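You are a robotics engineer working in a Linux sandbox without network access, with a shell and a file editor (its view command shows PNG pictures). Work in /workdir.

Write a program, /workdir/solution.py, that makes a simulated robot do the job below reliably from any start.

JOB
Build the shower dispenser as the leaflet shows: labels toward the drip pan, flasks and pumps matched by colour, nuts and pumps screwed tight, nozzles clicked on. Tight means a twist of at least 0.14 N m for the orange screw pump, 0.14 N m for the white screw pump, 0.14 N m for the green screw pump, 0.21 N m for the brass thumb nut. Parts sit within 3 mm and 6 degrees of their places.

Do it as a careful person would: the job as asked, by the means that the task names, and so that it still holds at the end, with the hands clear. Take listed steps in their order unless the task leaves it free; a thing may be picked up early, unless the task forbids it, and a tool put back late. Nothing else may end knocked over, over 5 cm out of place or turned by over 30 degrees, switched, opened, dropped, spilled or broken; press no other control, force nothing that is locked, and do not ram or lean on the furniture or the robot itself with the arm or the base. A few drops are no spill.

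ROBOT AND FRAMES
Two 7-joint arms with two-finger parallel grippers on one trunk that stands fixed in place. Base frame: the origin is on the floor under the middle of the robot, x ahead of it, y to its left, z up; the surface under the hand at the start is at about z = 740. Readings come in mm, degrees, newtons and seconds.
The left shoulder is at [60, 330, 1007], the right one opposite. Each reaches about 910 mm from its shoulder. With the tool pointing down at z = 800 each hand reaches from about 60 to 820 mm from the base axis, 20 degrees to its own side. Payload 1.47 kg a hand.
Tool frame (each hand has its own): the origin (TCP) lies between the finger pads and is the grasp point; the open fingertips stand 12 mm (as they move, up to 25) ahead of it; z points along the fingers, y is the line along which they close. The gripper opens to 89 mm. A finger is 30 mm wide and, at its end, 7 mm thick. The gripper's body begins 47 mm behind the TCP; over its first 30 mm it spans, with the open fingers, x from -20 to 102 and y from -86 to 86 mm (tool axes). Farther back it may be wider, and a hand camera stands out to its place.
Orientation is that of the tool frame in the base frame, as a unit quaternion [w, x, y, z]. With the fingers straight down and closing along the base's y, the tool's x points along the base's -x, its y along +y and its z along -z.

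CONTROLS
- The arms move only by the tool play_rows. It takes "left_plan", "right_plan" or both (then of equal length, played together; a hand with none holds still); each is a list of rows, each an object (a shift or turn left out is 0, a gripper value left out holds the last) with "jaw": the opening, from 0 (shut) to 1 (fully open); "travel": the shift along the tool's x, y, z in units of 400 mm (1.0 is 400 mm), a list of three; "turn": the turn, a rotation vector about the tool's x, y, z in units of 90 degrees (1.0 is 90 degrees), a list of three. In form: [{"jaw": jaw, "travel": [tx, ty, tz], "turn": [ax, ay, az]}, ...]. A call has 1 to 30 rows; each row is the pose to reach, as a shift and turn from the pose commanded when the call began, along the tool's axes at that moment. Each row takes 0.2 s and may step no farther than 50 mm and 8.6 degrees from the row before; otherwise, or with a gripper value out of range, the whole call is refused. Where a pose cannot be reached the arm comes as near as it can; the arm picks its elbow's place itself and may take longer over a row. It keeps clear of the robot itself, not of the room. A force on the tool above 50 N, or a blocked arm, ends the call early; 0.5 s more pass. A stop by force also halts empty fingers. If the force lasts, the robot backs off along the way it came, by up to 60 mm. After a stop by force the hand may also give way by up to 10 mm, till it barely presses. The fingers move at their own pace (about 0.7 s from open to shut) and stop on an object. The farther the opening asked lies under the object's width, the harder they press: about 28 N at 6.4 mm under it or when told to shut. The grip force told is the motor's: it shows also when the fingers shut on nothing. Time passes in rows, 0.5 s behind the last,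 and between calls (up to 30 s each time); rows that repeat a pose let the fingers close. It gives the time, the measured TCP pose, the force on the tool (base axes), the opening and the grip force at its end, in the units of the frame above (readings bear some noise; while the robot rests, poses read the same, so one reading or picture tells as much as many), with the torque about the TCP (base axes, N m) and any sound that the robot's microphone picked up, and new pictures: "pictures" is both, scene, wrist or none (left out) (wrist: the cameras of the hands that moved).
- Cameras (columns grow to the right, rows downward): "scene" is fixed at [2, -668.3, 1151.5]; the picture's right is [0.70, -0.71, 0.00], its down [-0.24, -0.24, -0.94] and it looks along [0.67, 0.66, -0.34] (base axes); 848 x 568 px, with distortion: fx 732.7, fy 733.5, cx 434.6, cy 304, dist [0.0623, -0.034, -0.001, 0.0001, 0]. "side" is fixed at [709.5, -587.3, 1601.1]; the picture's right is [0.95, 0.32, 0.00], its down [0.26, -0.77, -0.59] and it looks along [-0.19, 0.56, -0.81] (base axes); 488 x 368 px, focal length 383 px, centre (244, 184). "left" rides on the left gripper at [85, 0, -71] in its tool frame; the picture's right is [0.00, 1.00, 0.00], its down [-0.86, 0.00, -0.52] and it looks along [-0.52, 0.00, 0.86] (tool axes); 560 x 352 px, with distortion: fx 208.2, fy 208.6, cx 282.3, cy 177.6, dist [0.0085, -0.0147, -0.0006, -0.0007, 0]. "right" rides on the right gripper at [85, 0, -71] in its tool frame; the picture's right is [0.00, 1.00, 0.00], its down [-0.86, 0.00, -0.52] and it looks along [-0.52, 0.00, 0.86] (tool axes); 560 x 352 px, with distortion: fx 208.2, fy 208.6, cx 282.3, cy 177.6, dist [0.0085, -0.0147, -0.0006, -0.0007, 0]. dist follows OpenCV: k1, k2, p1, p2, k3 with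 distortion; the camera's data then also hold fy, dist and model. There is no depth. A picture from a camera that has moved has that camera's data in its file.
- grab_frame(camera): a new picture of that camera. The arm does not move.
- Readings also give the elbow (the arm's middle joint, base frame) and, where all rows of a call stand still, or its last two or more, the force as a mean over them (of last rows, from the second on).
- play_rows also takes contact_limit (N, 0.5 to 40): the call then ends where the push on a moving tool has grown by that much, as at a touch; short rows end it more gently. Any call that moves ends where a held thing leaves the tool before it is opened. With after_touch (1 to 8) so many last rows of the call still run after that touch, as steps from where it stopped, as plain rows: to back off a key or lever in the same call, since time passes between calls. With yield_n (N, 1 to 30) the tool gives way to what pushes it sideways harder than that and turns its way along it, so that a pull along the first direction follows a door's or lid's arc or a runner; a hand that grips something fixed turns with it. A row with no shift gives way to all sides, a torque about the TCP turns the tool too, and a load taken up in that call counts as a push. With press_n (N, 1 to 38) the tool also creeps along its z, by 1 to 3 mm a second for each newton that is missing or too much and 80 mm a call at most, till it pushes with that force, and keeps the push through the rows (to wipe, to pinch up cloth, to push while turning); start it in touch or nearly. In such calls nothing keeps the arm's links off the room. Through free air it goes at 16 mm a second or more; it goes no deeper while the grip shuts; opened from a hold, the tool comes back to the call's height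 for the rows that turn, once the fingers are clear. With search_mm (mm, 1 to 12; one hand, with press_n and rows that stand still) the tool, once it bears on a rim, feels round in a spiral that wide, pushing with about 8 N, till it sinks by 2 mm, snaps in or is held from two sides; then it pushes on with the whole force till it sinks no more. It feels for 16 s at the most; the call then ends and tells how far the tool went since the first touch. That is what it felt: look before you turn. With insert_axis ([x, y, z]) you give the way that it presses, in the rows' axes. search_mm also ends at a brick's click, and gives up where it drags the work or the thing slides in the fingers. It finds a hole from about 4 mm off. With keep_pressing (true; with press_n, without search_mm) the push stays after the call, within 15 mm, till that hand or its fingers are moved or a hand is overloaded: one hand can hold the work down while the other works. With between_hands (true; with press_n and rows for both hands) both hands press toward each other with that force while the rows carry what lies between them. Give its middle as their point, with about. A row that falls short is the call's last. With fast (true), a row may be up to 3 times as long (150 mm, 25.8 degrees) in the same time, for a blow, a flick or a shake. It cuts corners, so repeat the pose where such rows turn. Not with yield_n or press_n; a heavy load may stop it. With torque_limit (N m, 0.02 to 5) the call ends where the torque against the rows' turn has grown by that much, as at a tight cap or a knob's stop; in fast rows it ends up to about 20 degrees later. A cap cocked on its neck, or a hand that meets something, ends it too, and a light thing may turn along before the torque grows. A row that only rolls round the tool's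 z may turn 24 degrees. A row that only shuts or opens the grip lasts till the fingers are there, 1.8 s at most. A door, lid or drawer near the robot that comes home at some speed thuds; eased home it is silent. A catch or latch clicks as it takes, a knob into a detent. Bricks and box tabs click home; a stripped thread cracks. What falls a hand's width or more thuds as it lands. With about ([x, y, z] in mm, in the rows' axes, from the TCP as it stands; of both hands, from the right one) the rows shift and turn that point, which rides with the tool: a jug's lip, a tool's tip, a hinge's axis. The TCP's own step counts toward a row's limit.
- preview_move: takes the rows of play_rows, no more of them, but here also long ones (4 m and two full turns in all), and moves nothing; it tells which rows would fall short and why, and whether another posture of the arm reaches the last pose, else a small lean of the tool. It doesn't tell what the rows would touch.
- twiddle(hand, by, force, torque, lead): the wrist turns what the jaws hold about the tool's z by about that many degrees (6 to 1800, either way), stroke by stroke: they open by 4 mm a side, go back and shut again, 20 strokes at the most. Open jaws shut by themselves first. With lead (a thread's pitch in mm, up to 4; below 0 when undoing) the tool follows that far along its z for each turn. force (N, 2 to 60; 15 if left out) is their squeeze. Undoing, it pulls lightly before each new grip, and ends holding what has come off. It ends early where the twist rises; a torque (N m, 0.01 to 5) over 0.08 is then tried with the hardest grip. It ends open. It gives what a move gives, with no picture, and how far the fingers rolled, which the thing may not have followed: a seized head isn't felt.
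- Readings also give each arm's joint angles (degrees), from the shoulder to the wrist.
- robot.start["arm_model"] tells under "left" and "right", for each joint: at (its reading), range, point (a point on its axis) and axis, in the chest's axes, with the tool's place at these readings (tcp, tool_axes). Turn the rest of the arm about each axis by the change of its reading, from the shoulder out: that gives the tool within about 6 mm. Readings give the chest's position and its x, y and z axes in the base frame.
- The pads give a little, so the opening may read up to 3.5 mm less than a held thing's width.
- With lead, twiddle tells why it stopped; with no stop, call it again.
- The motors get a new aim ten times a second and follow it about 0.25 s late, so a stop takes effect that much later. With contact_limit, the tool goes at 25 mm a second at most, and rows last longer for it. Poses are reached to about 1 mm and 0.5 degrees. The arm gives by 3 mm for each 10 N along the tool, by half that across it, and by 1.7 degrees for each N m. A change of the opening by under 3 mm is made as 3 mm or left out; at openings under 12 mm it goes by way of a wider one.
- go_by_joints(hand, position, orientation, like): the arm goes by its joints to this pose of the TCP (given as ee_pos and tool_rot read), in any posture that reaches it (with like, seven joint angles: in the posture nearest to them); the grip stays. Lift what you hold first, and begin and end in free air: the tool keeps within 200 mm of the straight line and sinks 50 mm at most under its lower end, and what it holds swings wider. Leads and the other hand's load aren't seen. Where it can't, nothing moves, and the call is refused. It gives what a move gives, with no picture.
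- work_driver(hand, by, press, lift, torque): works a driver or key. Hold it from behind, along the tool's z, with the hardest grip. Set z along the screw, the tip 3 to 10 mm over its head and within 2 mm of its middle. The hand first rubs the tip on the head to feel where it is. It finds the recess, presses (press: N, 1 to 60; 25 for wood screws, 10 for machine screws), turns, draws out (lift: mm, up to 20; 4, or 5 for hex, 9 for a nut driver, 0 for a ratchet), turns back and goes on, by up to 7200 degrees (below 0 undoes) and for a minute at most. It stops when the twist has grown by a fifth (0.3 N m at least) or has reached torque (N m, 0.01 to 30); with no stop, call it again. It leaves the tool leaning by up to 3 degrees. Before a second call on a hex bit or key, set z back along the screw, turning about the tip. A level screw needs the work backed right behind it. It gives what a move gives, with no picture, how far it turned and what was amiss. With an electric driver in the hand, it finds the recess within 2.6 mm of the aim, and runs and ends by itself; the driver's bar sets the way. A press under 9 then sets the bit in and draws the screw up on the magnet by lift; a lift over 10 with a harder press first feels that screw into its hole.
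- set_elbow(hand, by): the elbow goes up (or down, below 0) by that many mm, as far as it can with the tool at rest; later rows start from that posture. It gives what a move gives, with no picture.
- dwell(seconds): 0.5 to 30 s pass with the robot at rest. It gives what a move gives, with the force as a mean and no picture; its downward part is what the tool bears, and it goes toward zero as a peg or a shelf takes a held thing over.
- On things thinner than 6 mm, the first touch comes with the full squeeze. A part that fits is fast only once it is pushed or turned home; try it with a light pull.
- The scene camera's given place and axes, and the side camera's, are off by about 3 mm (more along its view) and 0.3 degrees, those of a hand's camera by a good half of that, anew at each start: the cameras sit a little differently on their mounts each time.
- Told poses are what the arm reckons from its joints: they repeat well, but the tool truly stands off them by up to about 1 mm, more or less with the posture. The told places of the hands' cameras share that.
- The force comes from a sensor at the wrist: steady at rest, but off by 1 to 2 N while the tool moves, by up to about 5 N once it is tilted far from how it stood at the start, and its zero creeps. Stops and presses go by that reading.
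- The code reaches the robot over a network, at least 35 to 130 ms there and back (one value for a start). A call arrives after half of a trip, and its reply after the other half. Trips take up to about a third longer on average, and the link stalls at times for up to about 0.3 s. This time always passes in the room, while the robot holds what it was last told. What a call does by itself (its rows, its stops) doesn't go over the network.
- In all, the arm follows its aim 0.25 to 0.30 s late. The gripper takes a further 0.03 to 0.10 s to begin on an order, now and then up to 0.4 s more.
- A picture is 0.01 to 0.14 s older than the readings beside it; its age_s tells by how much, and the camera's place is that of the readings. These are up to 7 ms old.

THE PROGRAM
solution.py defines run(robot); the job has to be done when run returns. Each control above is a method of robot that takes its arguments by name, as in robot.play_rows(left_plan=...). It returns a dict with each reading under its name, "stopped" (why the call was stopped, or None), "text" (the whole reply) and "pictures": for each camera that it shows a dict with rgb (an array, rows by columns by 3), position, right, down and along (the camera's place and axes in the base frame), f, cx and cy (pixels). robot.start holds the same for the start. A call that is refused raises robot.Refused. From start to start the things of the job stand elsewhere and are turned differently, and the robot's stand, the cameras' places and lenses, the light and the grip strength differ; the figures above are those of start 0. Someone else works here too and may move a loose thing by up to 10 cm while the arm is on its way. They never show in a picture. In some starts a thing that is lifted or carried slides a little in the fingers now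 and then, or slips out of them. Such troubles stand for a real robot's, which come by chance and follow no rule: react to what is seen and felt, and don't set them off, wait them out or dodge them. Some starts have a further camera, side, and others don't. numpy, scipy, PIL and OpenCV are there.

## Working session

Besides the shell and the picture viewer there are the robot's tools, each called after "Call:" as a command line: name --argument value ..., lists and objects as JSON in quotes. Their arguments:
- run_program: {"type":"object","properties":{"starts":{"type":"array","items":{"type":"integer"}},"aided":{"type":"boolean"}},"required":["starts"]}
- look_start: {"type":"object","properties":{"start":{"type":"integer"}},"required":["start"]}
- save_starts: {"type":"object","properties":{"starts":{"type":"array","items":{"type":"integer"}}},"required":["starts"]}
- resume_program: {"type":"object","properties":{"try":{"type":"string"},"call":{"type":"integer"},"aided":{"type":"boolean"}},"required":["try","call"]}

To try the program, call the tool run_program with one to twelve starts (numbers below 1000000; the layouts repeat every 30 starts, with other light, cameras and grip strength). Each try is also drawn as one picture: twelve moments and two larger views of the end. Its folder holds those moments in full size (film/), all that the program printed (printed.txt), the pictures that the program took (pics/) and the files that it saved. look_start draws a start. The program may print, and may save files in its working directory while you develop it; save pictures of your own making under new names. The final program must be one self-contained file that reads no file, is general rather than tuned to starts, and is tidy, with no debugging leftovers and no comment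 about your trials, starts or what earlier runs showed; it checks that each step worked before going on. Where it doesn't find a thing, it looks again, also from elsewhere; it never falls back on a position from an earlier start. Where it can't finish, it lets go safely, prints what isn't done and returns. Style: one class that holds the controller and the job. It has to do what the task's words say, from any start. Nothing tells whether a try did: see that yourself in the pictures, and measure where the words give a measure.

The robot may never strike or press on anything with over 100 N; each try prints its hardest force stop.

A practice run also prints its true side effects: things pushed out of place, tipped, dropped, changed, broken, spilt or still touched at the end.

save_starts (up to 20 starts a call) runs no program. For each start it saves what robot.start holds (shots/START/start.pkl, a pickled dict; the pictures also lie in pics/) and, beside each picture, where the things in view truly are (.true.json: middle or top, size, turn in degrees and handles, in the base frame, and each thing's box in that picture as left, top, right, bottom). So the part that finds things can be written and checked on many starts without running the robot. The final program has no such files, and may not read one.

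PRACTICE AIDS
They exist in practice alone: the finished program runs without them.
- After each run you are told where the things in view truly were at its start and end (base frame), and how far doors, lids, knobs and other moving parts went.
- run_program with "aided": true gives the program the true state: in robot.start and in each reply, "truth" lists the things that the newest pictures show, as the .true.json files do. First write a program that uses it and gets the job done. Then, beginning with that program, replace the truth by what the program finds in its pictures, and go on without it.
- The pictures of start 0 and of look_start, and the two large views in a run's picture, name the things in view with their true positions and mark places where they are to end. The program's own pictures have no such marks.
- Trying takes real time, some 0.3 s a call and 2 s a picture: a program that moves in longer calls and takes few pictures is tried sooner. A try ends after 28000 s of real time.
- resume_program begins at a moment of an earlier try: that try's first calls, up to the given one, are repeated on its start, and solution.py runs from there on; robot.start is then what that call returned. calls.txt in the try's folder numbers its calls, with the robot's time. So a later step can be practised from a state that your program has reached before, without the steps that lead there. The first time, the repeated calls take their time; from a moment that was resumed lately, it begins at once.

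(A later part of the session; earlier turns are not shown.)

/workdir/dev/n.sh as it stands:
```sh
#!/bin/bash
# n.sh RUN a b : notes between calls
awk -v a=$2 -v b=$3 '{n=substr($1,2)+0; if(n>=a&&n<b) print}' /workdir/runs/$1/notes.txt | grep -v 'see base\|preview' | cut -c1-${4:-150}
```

Call:
run_program --starts '[53,72,48,49]'

```text
start 53: the program ran to its end; ended at 518 s after 217 calls; force stops 0; side effects: none; picture: runs/022_start53/film.png
truly, at the start (base frame, mm): dispenser base middle [561.0, -44.0, 809.0], turned -99.0 degrees; square shampoo flask middle [596.0, 411.0, 803.0], turned -97.0 degrees; square conditioner flask middle [536.0, 158.0, 803.0], turned -60.0 degrees; square body wash flask middle [655.0, 300.0, 803.0], turned -59.0 degrees; yoke plate middle [715.0, 0.0, 759.0], turned -90.0 degrees; post sleeve middle [463.0, 218.0, 793.0], turned -64.0 degrees; post sleeve middle [584.0, 264.0, 793.0], turned -91.0 degrees; blue drip pan middle [515.0, 312.0, 750.0], turned -90.0 degrees; drip grid middle [427.0, 47.0, 755.0], turned -100.0 degrees; orange screw pump middle [670.0, -300.0, 803.0], turned -90.0 degrees; black nozzle middle [549.0, -232.0, 749.0], turned -102.0 degrees; white screw pump middle [670.0, -360.0, 803.0], turned -90.0 degrees; black nozzle middle [567.0, -281.0, 749.0], turned -75.0 degrees; green screw pump middle [670.0, -240.0, 803.0], turned -90.0 degrees; black nozzle middle [494.0, -381.0, 749.0], turned -100.0 degrees; brass thumb nut middle [490.0, -263.0, 750.0], turned -96.0 degrees
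truly, at the end (base frame, mm): dispenser base middle [561.0, -44.0, 809.0], turned -99.0 degrees; square shampoo flask middle [594.0, 123.0, 770.0], turned -99.0 degrees; square conditioner flask middle [467.0, 122.0, 762.0], turned -60.0 degrees; square body wash flask middle [655.0, 300.0, 803.0], turned -59.0 degrees; yoke plate middle [715.0, 0.0, 759.0], turned -90.0 degrees; post sleeve middle [463.0, 218.0, 793.0], turned -64.0 degrees; post sleeve middle [584.0, 264.0, 793.0], turned -91.0 degrees; blue drip pan middle [529.0, -39.0, 762.0], turned -99.0 degrees; drip grid middle [529.0, -40.0, 771.0], turned -99.0 degrees; orange screw pump middle [670.0, -300.0, 803.0], turned -90.0 degrees; black nozzle middle [549.0, -232.0, 749.0], turned -102.0 degrees; white screw pump middle [670.0, -360.0, 803.0], turned -90.0 degrees; black nozzle middle [567.0, -281.0, 749.0], turned -75.0 degrees; green screw pump middle [670.0, -240.0, 803.0], turned -90.0 degrees; black nozzle middle [494.0, -381.0, 749.0], turned -100.0 degrees; brass thumb nut middle [490.0, -263.0, 750.0], turned -96.0 degrees
[217] FAILED step 2

start 72: the program ran to its end; ended at 986 s after 451 calls; force stops 0; side effects: none; picture: runs/022_start72/film.png
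truly, at the start (base frame, mm): dispenser base middle [553.0, 21.0, 809.0], turned -99.0 degrees; square shampoo flask middle [767.0, 272.0, 803.0], turned -120.0 degrees; square conditioner flask middle [691.0, 213.0, 803.0], turned -78.0 degrees; square body wash flask middle [625.0, 295.0, 803.0], turned -113.0 degrees; yoke plate middle [715.0, 0.0, 759.0], turned -90.0 degrees; post sleeve middle [547.0, 250.0, 793.0], turned -70.0 degrees; post sleeve middle [540.0, 301.0, 793.0], turned -63.0 degrees; blue drip pan middle [449.0, 317.0, 750.0], turned -111.0 degrees; drip grid middle [421.0, -50.0, 755.0], turned -96.0 degrees; orange screw pump middle [670.0, -300.0, 803.0], turned -90.0 degrees; black nozzle middle [648.0, -161.0, 749.0], turned -85.0 degrees; white screw pump middle [670.0, -360.0, 803.0], turned -90.0 degrees; black nozzle middle [552.0, -236.0, 749.0], turned -128.0 degrees; green screw pump middle [670.0, -240.0, 803.0], turned -90.0 degrees; black nozzle middle [513.0, -324.0, 749.0], turned -76.0 degrees; brass thumb nut middle [451.0, -243.0, 750.0], turned -68.0 degrees
truly, at the end (base frame, mm): dispenser base middle [553.0, 21.0, 809.0], turned -99.0 degrees; square shampoo flask middle [592.0, 85.0, 816.0], turned -98.0 degrees; square conditioner flask middle [582.0, 17.0, 816.0], turned -99.0 degrees; square body wash flask middle [571.0, -51.0, 816.0], turned -98.0 degrees; yoke plate middle [642.0, 9.0, 743.0], turned -97.0 degrees; post sleeve middle [563.0, -103.0, 805.0], turned -115.0 degrees; post sleeve middle [600.0, 138.0, 805.0], turned -33.0 degrees; blue drip pan middle [521.0, 27.0, 762.0], turned -99.0 degrees; drip grid middle [520.0, 27.0, 771.0], turned -99.0 degrees; orange screw pump middle [670.0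, -300.0, 803.0], turned -90.0 degrees; black nozzle middle [648.0, -161.0, 749.0], turned -85.0 degrees; white screw pump middle [670.0, -360.0, 803.0], turned -90.0 degrees; black nozzle middle [552.0, -236.0, 749.0], turned -128.0 degrees; green screw pump middle [670.0, -240.0, 803.0], turned -90.0 degrees; black nozzle middle [513.0, -324.0, 749.0], turned -76.0 degrees; brass thumb nut middle [451.0, -243.0, 750.0], turned -68.0 degrees
[451] FAILED step 7

start 48: the program ran to its end; ended at 947 s after 351 calls; force stops 0; side effects: none; picture: runs/022_start48/film.png
truly, at the start (base frame, mm): dispenser base middle [565.0, -20.0, 809.0], turned -76.0 degrees; square shampoo flask middle [617.0, 440.0, 803.0], turned -91.0 degrees; square conditioner flask middle [654.0, 222.0, 803.0], turned -70.0 degrees; square body wash flask middle [576.0, 360.0, 803.0], turned -94.0 degrees; yoke plate middle [715.0, 0.0, 759.0], turned -90.0 degrees; post sleeve middle [535.0, 177.0, 793.0], turned -102.0 degrees; post sleeve middle [585.0, 280.0, 793.0], turned -85.0 degrees; blue drip pan middle [495.0, 310.0, 750.0], turned -95.0 degrees; drip grid middle [428.0, 73.0, 755.0], turned -88.0 degrees; orange screw pump middle [670.0, -300.0, 803.0], turned -90.0 degrees; black nozzle middle [532.0, -236.0, 749.0], turned -108.0 degrees; white screw pump middle [670.0, -360.0, 803.0], turned -90.0 degrees; black nozzle middle [553.0, -304.0, 749.0], turned -86.0 degrees; green screw pump middle [670.0, -240.0, 803.0], turned -90.0 degrees; black nozzle middle [517.0, -361.0, 749.0], turned -60.0 degrees; brass thumb nut middle [458.0, -224.0, 750.0], turned -107.0 degrees
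truly, at the end (base frame, mm): dispenser base middle [565.0, -20.0, 809.0], turned -76.0 degrees; square shampoo flask middle [617.0, 440.0, 803.0], turned -91.0 degrees; square conditioner flask middle [654.0, 222.0, 803.0], turned -70.0 degrees; square body wash flask middle [576.0, 360.0, 803.0], turned -94.0 degrees; yoke plate middle [715.0, 0.0, 759.0], turned -90.0 degrees; post sleeve middle [535.0, 177.0, 793.0], turned -102.0 degrees; post sleeve middle [585.0, 280.0, 793.0], turned -85.0 degrees; blue drip pan middle [533.0, -28.0, 762.0], turned -76.0 degrees; drip grid middle [422.0, -11.0, 757.0], turned -83.0 degrees; orange screw pump middle [670.0, -300.0, 803.0], turned -90.0 degrees; black nozzle middle [532.0, -236.0, 749.0], turned -108.0 degrees; white screw pump middle [670.0, -360.0, 803.0], turned -90.0 degrees; black nozzle middle [553.0, -304.0, 749.0], turned -86.0 degrees; green screw pump middle [670.0, -240.0, 803.0], turned -90.0 degrees; black nozzle middle [517.0, -361.0, 749.0], turned -60.0 degrees; brass thumb nut middle [458.0, -224.0, 750.0], turned -107.0 degrees
[351] art)
    ~~~~~~~~~^^^^^^
  File "solution.py", line 1292, in find
    if DEV: raise KeyError("lost")  # dev
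            ^^^^^^^^^^^^^^^^^^^^^^
KeyError: 'lost'

start 49: the program ran to its end; ended at 4984 s after 2611 calls; force stops 0; side effects: disp nut0 is still touched; picture: runs/022_start49/film.png
truly, at the start (base frame, mm): dispenser base middle [564.0, -39.0, 809.0], turned -102.0 degrees; square shampoo flask middle [714.0, 414.0, 803.0], turned -110.0 degrees; square conditioner flask middle [668.0, 187.0, 803.0], turned -98.0 degrees; square body wash flask middle [635.0, 356.0, 803.0], turned -116.0 degrees; yoke plate middle [715.0, 0.0, 759.0], turned -90.0 degrees; post sleeve middle [577.0, 184.0, 793.0], turned -104.0 degrees; post sleeve middle [683.0, 249.0, 793.0], turned -98.0 degrees; blue drip pan middle [492.0, 320.0, 750.0], turned -97.0 degrees; drip grid middle [411.0, -13.0, 755.0], turned -94.0 degrees; orange screw pump middle [670.0, -300.0, 803.0], turned -90.0 degrees; black nozzle middle [575.0, -255.0, 749.0], turned -105.0 degrees; white screw pump middle [670.0, -360.0, 803.0], turned -90.0 degrees; black nozzle middle [498.0, -224.0, 749.0], turned -87.0 degrees; green screw pump middle [670.0, -240.0, 803.0], turned -90.0 degrees; black nozzle middle [581.0, -309.0, 749.0], turned -81.0 degrees; brass thumb nut middle [424.0, -258.0, 750.0], turned -64.0 degrees
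truly, at the end (base frame, mm): dispenser base middle [565.0, -39.0, 809.0], turned -102.0 degrees; square shampoo flask middle [607.0, 22.0, 815.0], turned -102.0 degrees; square conditioner flask middle [593.0, -44.0, 816.0], turned -101.0 degrees; square body wash flask middle [580.0, -112.0, 816.0], turned -102.0 degrees; yoke plate middle [594.0, -44.0, 861.0], turned -102.0 degrees; post sleeve middle [569.0, -164.0, 805.0], turned -71.0 degrees; post sleeve middle [618.0, 75.0, 805.0], turned -64.0 degrees; blue drip pan middle [532.0, -31.0, 762.0], turned -102.0 degrees; drip grid middle [533.0, -33.0, 771.0], turned -102.0 degrees; orange screw pump middle [670.0, -300.0, 803.0], turned -90.0 degrees; black nozzle middle [575.0, -255.0, 749.0], turned -105.0 degrees; white screw pump middle [670.0, -360.0, 803.0], turned -90.0 degrees; black nozzle middle [506.0, -396.0, 749.0], turned -88.0 degrees; green screw pump middle [670.0, -240.0, 803.0], turned -90.0 degrees; black nozzle middle [581.0, -309.0, 749.0], turned -81.0 degrees; brass thumb nut middle [569.0, -161.0, 890.0], turned -73.0 degrees
[2611] FAILED step 9
```

```bash
cd /workdir && cat > dev/s.sh <<'E'
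#!/bin/bash
# s.sh RUN a b : the story (drops, finds, plans, setbacks) between calls
/workdir/dev/n.sh $1 $2 $3 400 | grep -v 'judge\|spot\| see \|lower\|slide\|convey\|basecheck\| plan \|screw\| label\|heard\|short\| push\| press\|== step' | sed 's/np.float64//g; s/!! Setback: /! /; s/the //g' | cut -c1-${4:-130} | awk '{k=$0; sub(/^\[[0-9]+\] /,"",k); if(k!=p1&&k!=p2) print; p2=p1; p1=k}'
E
chmod +x dev/s.sh; for s in 53 72 48; do echo "--- $s"; dev/s.sh 022_start$s 0 9999 | grep -v ' grip ' | head -32; done
```

```text
--- 53
[67] found white flask (536.2 158.9 740.0|0.0 0.0 120.8) 0 [536.22 158.85 792.65] 0.4
[83] DROP pan (528.7 -18.4 887.5|-0.0 -0.1 -8.5)
[83] ! test drop of pan.
[117] found pan (528.1 25.6 759.0|0.0 0.0 173.8) 0 [528.11  25.55 760.77] 0.68
[185] DROP orange flask (599.9 157.3 873.5|0.2 -0.2 -8.0)
[185] ! test drop of flask.
[217] found orange flask (607.0 185.0 762.9|81.9 -10.2 -8.5) 82 [595.9  134.02 769.84] 0.67
[217] holds 0
[217] ! orange flask is out of reach.
[217] !! FAILED step 2
--- 72
[48] DROP pan (473.0 220.5 866.9|0.1 0.0 -17.1)
[48] ! test drop of pan.
[81] found pan (470.6 346.6 740.0|0.0 0.0 162.7) 0 [470.64 346.57 741.8 ] 0.74
[122] DROP grid (477.5 -5.8 791.9|0.1 0.1 -7.7)
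[122] ! test drop of grid.
[155] found grid (435.5 -39.1 740.0|0.0 0.0 -6.4) 0 [435.45 -39.1  753.7 ] 0.73
[270] DROP sleeve (539.7 300.5 841.6|-0.1 0.1 -0.0)
[270] ! test drop of sleeve.
[302] found sleeve (540.4 301.4 740.0|0.0 0.0 -55.1) 0 [540.4  301.39 793.  ] 0.83
[344] DROP sleeve (554.0 93.3 896.0|0.2 -0.2 16.2)
[344] ! test drop of sleeve.
[376] found sleeve (551.3 150.1 752.8|-0.0 -0.0 -135.8) 0 [551.27 150.14 805.84] 0.85
[418] DROP yoke (597.8 15.5 903.5|-0.1 -0.2 -7.5)
[418] ! test drop of yoke.
[451] found yoke (641.8 9.3 740.0|0.0 0.0 -6.5) 0 [641.75   9.25 743.  ] 0.86
[451] holds 0
[451] ! yoke is out of reach.
[451] !! FAILED step 7
--- 48
[46] DROP pan (494.9 309.4 807.9|-0.1 -0.1 -4.7)
[46] ! test drop of pan.
[80] found pan (492.1 310.9 740.0|0.0 0.0 -5.8) 0 [492.05 310.88 741.8 ] 0.7
[97] SLIP from (492.3 310.0 741.0|0.0 0.0 -5.7) at (497.5 261.8 887.8|-0.2 -0.2 -3.1) to (497.6 262.0 887.9|0.1 -0.3 -3.1) None
[97] ! pan slipped out of fingers.
[130] found pan (501.0 288.2 740.0|0.0 0.0 -5.6) 0 [501.01 288.16 741.8 ] 0.81
[173] DROP grid (532.1 -28.9 808.3|-0.0 0.2 14.0)
[173] ! test drop of grid.
[207] found grid (405.1 -15.0 755.9|-5.8 94.0 5.3) 94 [418.66 -13.32 754.92] 0.38
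[256] found grid (401.6 -10.9 756.6|-6.4 105.5 5.1) 106 [414.69  -9.23 752.91] 0.44
[256] holds 107
[260] lay (463.7 375.0 756.8|127.2 -0.2 -127.2) 90 tilts 42 40
[264] ! grid is not where it was.
[301] found grid (406.2 -10.1 755.6|-119.6 -7.1 -127.2) 86 [419.81  -8.4  756.47] 0.35
[351] found grid (407.8 -9.0 757.9|-118.1 -7.4 -128.9) 85 [421.35  -7.38 759.1 ] 0.37
[351] Traceback (most recent call last):
  File "solution.py", line 1835, in run
    if not b.persist(b.install, *step): print('FAILED step', i); break
           ~~~~~~~~~^^^^^^^^^^^^^^^^^^
  File "solution.py", line 1740, in persist
    action(*details)
    ~~~~~~^^^^^^^^^^
  File "<string>", line 22, in <lambda>
  File "<string>", line 9, in install2
  File "solution.py", line 1715, in install
    self.recover()
    ~~~~~~~~~~~~^^
  File "solution.py", line 1543, in recover
    self.find(part)
    ~~~~~~~~~^^^^^^
  File "solution.py", line 1292, in find
    if DEV: raise KeyError("lost")  # dev
```

```bash
cd /workdir && ls && ls dev && wc -l dev/*.py solution.py
```

```text
bak
bak2
dev
pics
runs
shots
solution.py
start0
v
build.py
calls.py
drops.py
e1.py
ed.py
geo.py
geofit.py
hook.py
io_.py
job.py
job_old.py
lay.py
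mont.py
n.sh
off.py
pics.py
q.py
q2.py
s.sh
sim.py
tloc.py
tplan.py
tsurvey.py
vis.py
vis2.py
vis3.py
x1.py
x2.py
x3.py
xlib.py
    13 dev/build.py
     9 dev/calls.py
    23 dev/drops.py
   127 dev/e1.py
     9 dev/ed.py
   103 dev/geo.py
    48 dev/geofit.py
    62 dev/hook.py
    29 dev/io_.py
   956 dev/job.py
   428 dev/job_old.py
     9 dev/lay.py
    15 dev/mont.py
    55 dev/off.py
     9 dev/pics.py
     8 dev/q.py
    18 dev/q2.py
     8 dev/sim.py
    10 dev/tloc.py
    22 dev/tplan.py
    22 dev/tsurvey.py
   432 dev/vis.py
   209 dev/vis2.py
   183 dev/vis3.py
    30 dev/x1.py
    75 dev/x2.py
    16 dev/x3.py
    44 dev/xlib.py
  1846 solution.py
  4818 total
```

```bash
cd /workdir && sed -n 1,520p dev/job.py
```

```text
# --------------------------------------------------------------------------- grips and reach

SIDES = {"left": 1, "right": -1}
DOWN = np.diag([-1.0, 1.0, -1.0, 1.0])
OPEN, ROLLS, HEADROOM = 88.7, (15, 300), 20
GIVE = 0.8  # mm by which the commanded pose lies under the hand for each N of push
ANY_YAW, PITCHES = range(0, 360, 15), (0, -8, 8, -15, 15, -20, 20, -25, 25, -30, 30, -36, 36)
# Per kind: the width that is gripped, the lowest level of the fingertips, how far behind the tips
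# the part's axis passes, the yaws of the hand, the turn that leaves the part looking the same,
# how far above its place the part meets the rim of what takes it, and how far above its place
# it stops before it is screwed or pressed home.
GRIPS = {
    "pan": Record(width=42, level=8, depth=8, yaws=(90, 270), period=180, entry=5, rest=0),
    "grid": Record(width=5.5, level=17, depth=6, yaws=(90, 270), period=180, entry=17, rest=0),
    "flask": Record(width=44, level=72, depth=18, yaws=(0, 90, 180, 270), period=360, entry=14, rest=0),
    "sleeve": Record(width=22, level=72, depth=18, yaws=ANY_YAW, period=15, entry=126, rest=0),
    "yoke": Record(width=38, level=1.2, depth=4, yaws=(90, 270), period=180, entry=21, rest=0),
    "nut": Record(width=28, level=4, depth=8, yaws=ANY_YAW, period=15, entry=14, rest=8),
    "pump": Record(width=32, level=3, depth=8, yaws=ANY_YAW, period=15, entry=12, rest=6.5),
    "nozzle": Record(width=22, level=3, depth=8, yaws=(0, 180), period=360, entry=10, rest=5),
}
THREADS = {"nut": Record(lead=1.4, torque=0.34, calls=8), "pump": Record(lead=3.0, torque=0.24, calls=6)}
PECKS = [(0, 0, 0), (1, 0, 0), (-1, 0, 0), (0, 1, 0), (0, -1, 0), (0, 0, 0.4), (0, 0, -0.4)]
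PECKS += [(size * np.cos(turn), size * np.sin(turn), 0) for size, count in ((1.9, 8), (3.0, 10))
          for turn in np.arange(count) * 2 * np.pi / count]
PROBES = [(0, 4), (0, 0), (2, 0), (-2, 0), (0, -2), (0, 2), (2.2, 2.2), (-2.2, -2.2), (2.2, -2.2), (-2.2, 2.2)]
NOTHING = np.zeros((0, 3))


def tool_pose(x, y, z, yaw, pitch=0.0):
    """A hand that points down; at yaw 0 its camera is on the robot's side."""
    return pose(x, y, z, yaw) @ twist([0, 0, 0, 0, pitch, 0]) @ DOWN


def grasp_of(grip, yaw, pitch):
    """The tool's pose in the frame of the part that it holds."""
    lean = np.radians(pitch)
    height = grip.level + 15 * abs(np.sin(lean)) * (grip.level > 2) + grip.depth * np.cos(lean)
    return tool_pose(0, 0, height, yaw, pitch) @ pose(z=grip.depth - fingertip(grip.width))


def lowest(tool, opening):
    return carry(tool, corners_of(gripper_shape(opening)))[..., 2].min()


def overhang(grip, grasp):
    """How high over its support a part has to be let go, lest the fingertips touch first."""
    gap = lowest(grasp, grip.width)
    return 0.0 if gap > 0.5 else 3 - gap


def to_wrist(hand, tool):
    return tool[:3, 3] - 247 * tool[:3, 2] - [60, 330 * SIDES[hand], 1007]


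def spare_reach(hand, tool):
    x, y, z = to_wrist(hand, tool) @ tool[:3, :3]
    return 649 - np.hypot(np.hypot(x, y) - 76, z)


def bearing(hand, tool):
    x, y, _ = to_wrist(hand, tool)
    return np.degrees(np.arctan2(y, x))


def heading(tool):
    return np.degrees(np.arctan2(-tool[0, 1], tool[1, 1]))


def roll_of(hand, tool):
    """The wrist's roll, from 0 to 360: at both ends the camera faces the shoulder."""
    return (SIDES[hand] * (heading(tool) - bearing(hand, tool)) + 20) % 360 - 20


def path(hand, start, end, stride):
    """Rows from one tool pose to another that turn the way round which the wrist allows."""
    turn = SIDES[hand] * (roll_of(hand, end) - roll_of(hand, start)) + bearing(hand, end) - bearing(hand, start)
    lean = step_of(inverse(pose(yaw=turn) @ start) @ end)[3:]
    shift = end[:3, 3] - start[:3, 3]
    count = 1 + int(max(np.linalg.norm(shift) / stride, (abs(turn) + np.linalg.norm(lean)) / 8.2))
    rows = []
    for share in np.arange(1, count + 1) / count:
        rows.append(pose(yaw=share * turn) @ start @ twist([0, 0, 0, *share * lean]))
        rows[-1][:3, 3] = start[:3, 3] + share * shift
    return rows


def raised(frame, height):
    return pose(z=height) @ frame


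def at_level(frame, level):
    return raised(frame, level - frame[2, 3])


def level_over(points, outline, tool):
    """The lowest level at which an outline that rides with the tool passes well over the points."""
    outline = carry(at_level(tool, 0), outline)
    aside = spatial.distance.cdist(outline[:, :2], points[:, :2])
    over = (points[:, 2] - outline[:, 2:] - 2 * (aside - 15).clip(0)).max()
    return max(over, TABLE_Z + 10 - outline[:, 2].min()) + HEADROOM


def clearance(tool, opening, points):
    """How near the points come to the hand, up to 25 mm."""
    points = carry(inverse(tool), points)
    x, y, z = points.T
    near = (z < 50) & (abs(y) < 110) & (abs(x) < np.where(z > -45, 42, 130))
    return distance_to(gripper_shape(opening), points[near]).min(initial=25)


def effort_of(hand, tool, opening, points, level):
    """How awkward a tool pose is; infinite if the hand can't come down to it from the level."""
    spare = min(spare_reach(hand, tool), spare_reach(hand, at_level(tool, level)))
    roll = roll_of(hand, tool)
    if spare < 5 or not ROLLS[0] < roll < ROLLS[1] or lowest(tool, opening) < TABLE_Z + 0.5:
        return np.inf
    gap = clearance(tool, opening, points)
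    return 12 / min(gap, 15) + 20 / min(spare, 40) + abs(roll - 50) / 200 if gap > 1.5 else np.inf


def pinches(part):
    """Where the pads can hold a part: a middle, the closing line, the line along which they may lie,
    the width, and half the length and breadth of what they touch."""
    x, y, z = axes = np.eye(3)
    middle, half = part.shape[0, MIDDLE], part.shape[0, HALF]
    if part.kind in ("pan", "grid"):
        half = np.r_[half[:2], {"pan": 9.75, "grid": 7.35}[part.kind]]
        middle = half * z
    if not part.shape[0, ROUND]:
        long = half.argmax()
        found = [(middle, axes[axis], axes[long], 2 * half[axis], half[long], 0.4 * half[3 - axis - long])
                 for axis in range(3) if axis != long]
        return found + [(24 * z, x, y, 5.5, 12, 2)] * (part.kind == "grid")
    up = part.pose[2, :3]
    turns = np.degrees(np.arctan2(up[1], up[0])) + np.array(range(0, 180, 30) if abs(up[2]) > 0.8 else [0, -15, 15])
    found = [(middle, carry(pose(yaw=turn), y), z, 2 * half[0], half[2], 0) for turn in turns]
    if part.kind in ("nut", "nozzle"):
        found.append((middle, z, found[0][1], 2 * half[2], 0.7 * half[0], 0.7 * half[0]))
    if part.kind == "nozzle":
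        found.append((14 * z - 14.5 * x, x, z, 51.3, 3.5, 0))
    return found


def grasps_from_above(part, points):
    """Grasps of a part in any pose, each as deep as the table and the points around allow."""
    for middle, across, along, width, length, breadth in pinches(part):
        middle, across, along = carry(part.pose, middle), part.pose[:3, :3] @ across, part.pose[:3, :3] @ along
        if abs(across[2]) > 0.55:
            continue
        patch = middle + np.array([u * along + v * np.cross(across, along) for u in np.arange(0.5 - length, length)
                                   for v in np.linspace(-breadth, breadth, 5)])
        down, offsets = unit(across * across[2] - UP), np.linspace(-1, 1, 7) * np.clip(0.7 * length, 13, 45)
        for side, pitch, offset in itertools.product((1, -1), range(-60, 61, 10), offsets):
            frame = pose(*middle + offset * along)
            frame[:3, :3] = np.c_[np.cross(side * across, down), side * across, down]
            frame = frame @ twist([0, 0, 0, 0, pitch, 0])
            x, _, z = carry(inverse(frame), patch).T
            found = []
            for depth in (15, 11, 8, 5, 2, 0, -2, -4, -6):
                tool = frame @ pose(z=depth - fingertip(width))
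                bite = np.sum((abs(x) < 14) & (z < depth - 0.5) & (z > depth - 28)) / 5
                if bite > 2.5 and lowest(tool, width) > TABLE_Z + 1 and (gap := clearance(tool, width + 7, points)) > 0:
                    effort = 12 / bite + 12 / (gap + 1) + abs(offset) / 40 + abs(pitch) / 40 + 3 * abs(across[2])
                    found.append(Record(grasp=inverse(part.pose) @ tool, width=width, effort=effort,
                                        opening=width + (14 if gap > 5 else 7)))
                    if gap > 4:
                        break
            yield from sorted(found, key=lambda hold: hold.effort)[:1]


def ways_to_lay(part, hold):
    """Poses in which a held part can be let go on the table, and how far each is from standing well."""
    held, points = inverse(hold.grasp), surface(Record(shape=part.shape, pose=np.eye(4)), 8)
    upright = np.degrees(np.arctan2(held[0, 2], -held[2, 2]))
    half = part.shape[0, HALF]
    steady = 0 if part.kind == "pump" else 0.65 * np.degrees(np.arctan2(half[:2].min(), half[2]))
    for pitch in {round(np.clip(wrap(upright + turn), -limit, limit)) for turn in (0, 90, 180, 270) for limit in (40, 50, 60)}:
        tool = tool_pose(0, 0, 0, 0, pitch)
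        lies = tool @ held
        tilt, foot = tilt_of(lies), carry(lies, points)[:, 2].min()
        tilt = min(tilt, 180 - tilt) if part.kind in REVERSIBLE else tilt
        drop = max(0, foot + 1.5 - lowest(tool, hold.width))
        x, y, z = carry(lies, part.shape[0, MIDDLE])
        cost = tilt / 8 if tilt < steady else 14 + (z - foot) / 3 + 8 * (tilt > 125)
        if drop < 8:
            yield cost + drop / 2 + abs(pitch) / 30, pose(-x, -y, TABLE_Z + drop - foot) @ lies


def gap_between(first, second):
    """The distance between two poses, and the angle between them."""
    step = step_of(inverse(first) @ second)
    return np.linalg.norm(step[:3]), np.linalg.norm(step[3:])


# -------------------------------------------------------------------------------- the job

ATTEMPTS, FAIR_FIT, GOOD_FIT, FAIR_SHARE, PRINTED = 20, 0.33, 0.42, 0.22, 0.022
LOOSE_PARTS = [("flask", "orange"), ("flask", "green"), *[("sleeve", "black")] * 2, ("pan", "blue"),
               ("yoke", "steel"), ("grid", "steel"), ("flask", "white"), *[("nut", "brass")] * 2,
               ("pump", "orange"), ("pump", "green"), ("pump", "white"), *[("nozzle", "black")] * 3]


class Builder:
    """Moves the two arms, keeps track of the parts and builds the dispenser.

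    One hand works at a time. Whatever goes amiss raises a RuntimeError; the step is then taken
    up again, after what is held has been put back and what is lost has been found.
    """

    def __init__(self, robot):
        self.robot, self.now = robot, robot.start
        self.aim = {hand: self.tool(hand) for hand in SIDES}
        self.mounts, self.tints = dict.fromkeys(SIDES, MOUNT), dict.fromkeys(SIDES)
        self.base = new_part("base", "black", np.eye(4))
        self.parts, self.fixtures, self.pockets = [], [], {}
        self.hand, self.sighted_by, self.held = "right", None, None
        self.rounds, self.mishaps = 0, []

    # ---- moving

    def tool(self, hand=None):
        hand = hand or self.hand
        frame = pose(*self.now[hand + "_ee_pos"])
        frame[:3, :3] = Rotation.from_quat(np.roll(self.now[hand + "_tool_rot"], -1)).as_matrix()
        return frame

    def width(self):
        return self.now[self.hand + "_grip_width"]

    def rows(self, poses):
        rows, turn = [], np.zeros(3)
        for frame in poses:
            shift, short = np.split(step_of(inverse(self.aim[self.hand]) @ frame), 2)
            turn = min(short, short - 360 * unit(short), key=lambda way: np.linalg.norm(way - turn))
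            rows.append({"travel": (shift / 400).tolist(), "turn": (turn / 90).tolist()})
        return rows

    def play(self, poses, opening=None, **options):
        """Plays tool poses as rows, keeps track of the commanded pose and tells whether it is reached."""
        rows = self.rows(poses)
        if opening is not None:
            rows[0]["jaw"] = float(np.clip(opening / OPEN, 0, 1))
        self.now = self.robot.play_rows(**{self.hand + "_plan": rows}, **options)
        miss = step_of(inverse(poses[-1]) @ self.tool())
        arrived = (not self.now["stopped"] and "press_n" not in options
                   and np.linalg.norm(miss[:3]) < 4 and np.linalg.norm(miss[3:]) < 2)
        push = self.now[self.hand + "_wrist_force"][2]
        if arrived:
            self.aim[self.hand] = poses[-1] @ twist(miss * (0.15 if np.linalg.norm(miss[:3]) < 1.5 else 0.7))
        else:
            self.aim[self.hand] = raised(self.tool(), -GIVE * push * (push > 3.5))
        if self.now.get("heard"): note("heard", self.now["heard"], self.tool()[:3, 3])  # dev
        if part := self.held:
            part.pose = self.tool() @ inverse(part.grasp)
            if self.width() < 1.5:
                self.held, part.lost = None, True
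                note("SLIP from", show(part.origin), "at", show(part.pose), "to", show(poses[-1] @ inverse(part.grasp)), self.now["stopped"])  # dev
                raise RuntimeError(f"{part.name} slipped out of the fingers")
        return arrived

    def follow(self, rows, opening=None, **options):
        """Plays any number of rows and tells whether the last was reached."""
        while len(rows) > 20:
            if not self.play(rows[:16], opening, **options):
                return False
            rows = rows[16:]
        return self.play(rows, opening, **options)

    def move(self, target, opening=None, stride=40, rest=0, **options):
        """Goes straight to a pose and tells whether it got there."""
        return self.follow(path(self.hand, self.aim[self.hand], target, stride) + [target] * rest, opening, **options)

    def go(self, target, opening=None, **options):
        """Goes to a pose through what should be free air."""
        if not self.move(target, opening, **options):
            note("short", show(target), show(self.tool()), self.now[self.hand + "_joint angles"], extra(self.now))  # dev
            if self.now["stopped"] or not self.move(target, opening, **options):
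                raise RuntimeError(f"the {self.hand} hand did not get where it should")

    def top(self):
        return max([surface(part)[:, 2].max() for part in self.parts if part is not self.held and not part.lost]
                   + [TABLE_Z + POST_TOP])

    def travel(self, target, opening=None):
        """Takes the empty hand up over everything, across and down to a pose."""
        start, outline = self.aim[self.hand], corners_of(gripper_shape(20)).reshape(-1, 3)
        depth = max((outline @ -row[2, :3]).max() for row in [start] + path(self.hand, start, target, 40))
        level = self.top() + depth + HEADROOM
        if start[2, 3] < level - 1:
            self.go(at_level(start, level))
        self.go(at_level(target, max(level, target[2, 3])), opening)
        if target[2, 3] < level - 1:
            self.go(target, contact_limit=8)

    def convey(self, target):
        """Carries the held part to above a pose, slowly and no higher than what lies in the way demands."""
        hand = Record(shape=gripper_shape(self.width()), pose=np.eye(4))
        outline = np.vstack([surface(hand, 14), carry(inverse(self.tool()), surface(self.held, 8))])
        points = np.vstack([surface(other, 10) for other in self.known() if other is not self.held])
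        rows = [self.aim[self.hand]] + path(self.hand, self.aim[self.hand], target, 20)
        levels = np.maximum.accumulate([max(level_over(points, outline, row), rows[0][2, 3]) for row in rows])
        slope = 25 * np.arange(len(rows))
        levels = np.maximum.accumulate((levels - slope)[::-1])[::-1] + slope
        rows = [at_level(row, level) for row, level in zip(rows, levels)]
        note(" convey", np.round(levels[::3] + (outline @ target[2, :3]).min() - TABLE_Z).astype(int))  # dev
        if not self.follow(path(self.hand, self.aim[self.hand], rows[0], 25) + rows[1:]):
            self.go(at_level(self.aim[self.hand], levels[-1]), stride=20)
            self.go(rows[-1], stride=20)

    def reaches(self, poses):
        """Whether the arm could pass through the poses."""
        poses = [self.aim[self.hand]] + poses
        rows = sum((path(self.hand, *leg, 1e3)[::-7][::-1] for leg in zip(poses, poses[1:])), [])
        reply = self.robot.preview_move(**{self.hand + "_plan": self.rows(rows)})
        if "would fall short: row" in reply["text"]: note("preview", reply["text"][:150])  # dev
        return "would fall short: row" not in reply["text"]

    def grip(self, opening):
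        self.play([self.aim[self.hand]] * 2, opening)

    def raise_elbow(self):
        """An elbow that has swung far out leaves the shoulder no room to turn."""
        if abs(self.now[self.hand + "_joint angles"][2]) > 35:
            self.now = self.robot.set_elbow(hand=self.hand, by=200)

    def park(self):
        side = SIDES[self.hand]
        self.travel(tool_pose(400, 400 * side, 1100, 40 * side))

    def switch(self, hand):
        if hand != self.hand:
            self.park()
            self.hand = hand
        self.raise_elbow()

    # ---- looking

    def look(self):
        self.play([self.aim[self.hand]] * 2, pictures="wrist")
        lens, tool = self.now["pictures"][self.hand], self.tool()
        axes = np.transpose([lens["right"], lens["down"], lens["along"]])
        tool[:3, :3] = Rotation.from_matrix(axes @ MOUNT[:3, :3].T).as_matrix()
        image = cv2.GaussianBlur(np.asarray(lens["rgb"], np.float32), (0, 0), 0.6)
        return Record(image=image, lens=lens, tool=tool, mount=self.mounts[self.hand], hand=self.hand,
                      tint=self.tints[self.hand], opening=self.width(), masks=None, layers={})

    def known(self):
        return [part for part in self.parts + self.fixtures if not part.lost]

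    def obstacles(self, but=None, also=()):
        return np.vstack([surface(other) for other in self.known() + list(also) if other is not but])

    def tour(self):
        """Views of the whole table, by both hands."""
        views = []
        for hand, side in SIDES.items():
            self.switch(hand)
            for x, y, z, yaw in ((470, 290, 1000, 15), (620, 290, 1000, 15), (590, 280, 980, 90),
                                 (570, 40, 950, 90), (540, 20, 950, 180), (580, 10, 950, 0)):
                self.travel(tool_pose(x, side * y, max(z, self.top() + 50), side * yaw), OPEN)
                views.append(self.look())
                self.raise_elbow()
        return views

    def look_around(self, part):
        """Views of a part from four sides, from nearer if it is not lost."""
        self.rounds += 1
        middle, level, options = middle_of(part), self.top() + 50, []
        points = self.obstacles()
        if part.lost:
            middle[2] = TABLE_Z
        heights = [level] if part.lost else [*np.arange(middle[2] + 70, level, 40), level]
        for hand, yaw, height, slope in itertools.product(SIDES, range(0, 360, 30), heights, (0.2, 0.5, 0.85)):
            tool = pose(*middle[:2], 0, yaw + 11 * self.rounds) @ tool_pose(85 - slope * (height + 71 - middle[2]), 0, height, 0)
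            if effort_of(hand, tool, OPEN, NOTHING, level) < np.inf and clearance(tool, OPEN, points) > 20:
                eye = (tool @ MOUNT)[:3, 3]
                cost = np.linalg.norm(eye - middle) + 120 * (hand != self.hand)
                cost += 0 if part.lost else 500 * hidden_share(part, eye, self.known())
                options.append(Record(hand=hand, tool=tool, way=unit(eye - middle), cost=cost))
        chosen, views = [], []
        while options and len(chosen) < 4:
            chosen.append(options.pop(np.argmin([option.cost for option in options])))
            for option in options:
                option.cost += 500 * max(0, 1 - np.linalg.norm(option.way - chosen[-1].way) / 0.8) ** 2
        for option in sorted(chosen, key=lambda one: (one.hand != self.hand, roll_of(one.hand, one.tool))):
            self.switch(option.hand)
            if self.reaches([at_level(option.tool, level), option.tool]):
                self.travel(option.tool, OPEN)
                views.append(self.look())
        return views

    def sees(self, part, views, freedoms):
        """Fits the part to the views and tells whether it is really there."""
        before = part.pose
        quality = fit(part, views, self.known(), freedoms)
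        share = colour_share(part, views, self.known())
        note(" see", part.kind, len(views), show(inverse(before) @ part.pose), f"q{quality:.2f} s{share:.2f}")  # dev
        if quality > FAIR_FIT and not share < FAIR_SHARE:
            return True
        part.pose = before
        return False

    def read_label(self, flask, views):
        """Turns the flask's frame to its label, or else to a side that no view shows."""
        marks = label_marks(flask, views, self.known())
        note(" label", np.round(marks * 100, 1))  # dev
        flask.pose = flask.pose @ pose(yaw=90 * np.argmax(np.nan_to_num(marks, nan=PRINTED)))
        return (marks > PRINTED).any()

    def survey(self):
        """Finds the base and all loose parts, and how the cameras sit on the hands."""
        self.parts, self.fixtures = [], []
        views = self.tour()
        self.tints = {hand: table_tint([view for view in views if view.hand == hand]) for hand in SIDES}
        for view in views:
            view.tint = self.tints[view.hand]
        if search(self.base, views, []) < 0.15:
            raise RuntimeError("the base is not to be seen")
        self.parts = [self.base]
        self.adjust_cameras(views)
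        for kind, colour in LOOSE_PARTS:
            part = new_part(kind, colour, pose(*self.base.pose[:3, 3]))
            part.lost = search(part, views, self.known(), {"yoke": 16, "pump": 81.3}.get(kind, 0)) < 0.2
            self.parts.append(part)
        self.adjust_cameras(views)
        self.pockets = pocket_colours(self.base, views)
        for part in self.known()[1:]:
            part.lost = not self.sees(part, views_of(part, views, 4), on_table(part, 2))
            if part.kind == "flask" and not part.lost and not self.read_label(part, views):
                self.read_label(part, views + self.look_around(part))
        self.fixtures = [new_part("leaflet", "white", leaflet_in(views))]
        self.add_holders()

    def add_holders(self):
        """The trestle stands under the yoke and the rack under the pumps."""
        for part in self.parts:
            if part.lost:
                self.find(part)
        pumps = [part.pose[:2, 3] for part in self.loose("pump")]
        x, y = max((first - second for first, second in itertools.combinations(pumps, 2)), key=np.linalg.norm)
        self.fixtures += [new_part("trestle", "wood", at_level(self.loose("yoke")[0].pose, TABLE_Z)),
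                          new_part("rack", "wood", pose(*np.mean(pumps, 0), TABLE_Z, np.degrees(np.arctan2(-x, y))))]

    def adjust_cameras(self, views):
        for hand in SIDES:
            self.mounts[hand] = calibrate([view for view in views if view.hand == hand], self.base, self.known())

    def find(self, part):
        """Looks for a lost part near where it was, else all over the table, and then closely."""
        part.seat, guess = None, part.pose
        for views in (lambda: self.look_around(part), self.tour):
            views, others = views(), self.known()
            if locate(part, views, others) > 0.2:
                part.lost = False
                near = self.look_around(part)
                quality = locate(part, near, others, everywhere=False)
                note("found", part.name, show(part.pose), round(tilt_of(part.pose)), middle_of(part), round(quality, 2))  # dev
                if quality > (FAIR_FIT if part.name == "the white flask" else GOOD_FIT):
                    if part.kind == "flask" and tilt_of(part.pose) < 1:
                        self.read_label(part, views + near)
                    part.seat, part.not_at = self.seat_under(part), []
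                    return
                part.not_at = part.not_at[-2:] + [middle_of(part)]
            part.pose, part.lost = guess, True
        if DEV: raise KeyError("lost")  # dev
        raise RuntimeError(f"{part.name} is not to be found")

    def seat_under(self, part):
        """How a part sits on the dispenser, if it has been found in a place of its own."""
        grip = GRIPS[part.kind]
        for kind, colour, seat in self.steps():
            off = inverse(self.base.pose @ seat) @ part.pose
            x, y, z = off[:3, 3]
            skew = wrap(yaw_of(off), grip.period)
            if ((kind, colour) == (part.kind, part.colour) and np.hypot(x, y) < 4 and -4 < z < grip.rest + 3.5
                    and tilt_of(off) < 5 and abs(skew) < 8):
                return seat @ pose(z=np.clip(z, 0, grip.rest), yaw=yaw_of(off) - skew)
        return None

    def inspect(self):
        """Looks at the dispenser from two sides and brings the poses of its parts up to date."""
        views, side = [], SIDES[self.hand]
        x, y, _ = self.base.pose[:3, 3]
        for dx, dy, yaw in ((-10, -20, 90), (5, 0, 0)):
            self.travel(tool_pose(x + dx, y + side * dy, self.top() + 55, side * yaw), OPEN)
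            views.append(self.look())
        freedoms = np.diag([1.5, 1.5, 0.7, 0.05, 0.05, 0.4])
        if not self.sees(self.base, views, freedoms):
            search(self.base, views, [])
            if not self.sees(self.base, views, freedoms):
                raise RuntimeError("the base is not to be seen")
        for part in self.parts:
            if part.seat is not None:
                part.pose = self.base.pose @ part.seat
        self.sighted_by = self.hand
        return views

    def mind_slide(self):
        """Allows for how far the held part has slid between the pads; tells whether that could be seen."""
        part = self.held
        part.last_view = self.look()
        slide = slide_between(part.first_view, part.last_view, part.shape, inverse(part.first_grasp))
        if slide is not None:
            part.grasp = part.first_grasp @ inverse(slide)
            part.pose = self.tool() @ inverse(part.grasp)
        return slide is not None

    # ---- planning

    def loose(self, kind, colour=None):
        return [part for part in self.parts if part.kind == kind and colour in (None, part.colour) and part.seat is None]

    def seated(self, kind, seat):
        return next((part for part in self.parts if part.kind == kind and part.seat is not None
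                     and gap_between(part.seat, seat)[0] < 15), None)

    def wariness(self, tool):
```

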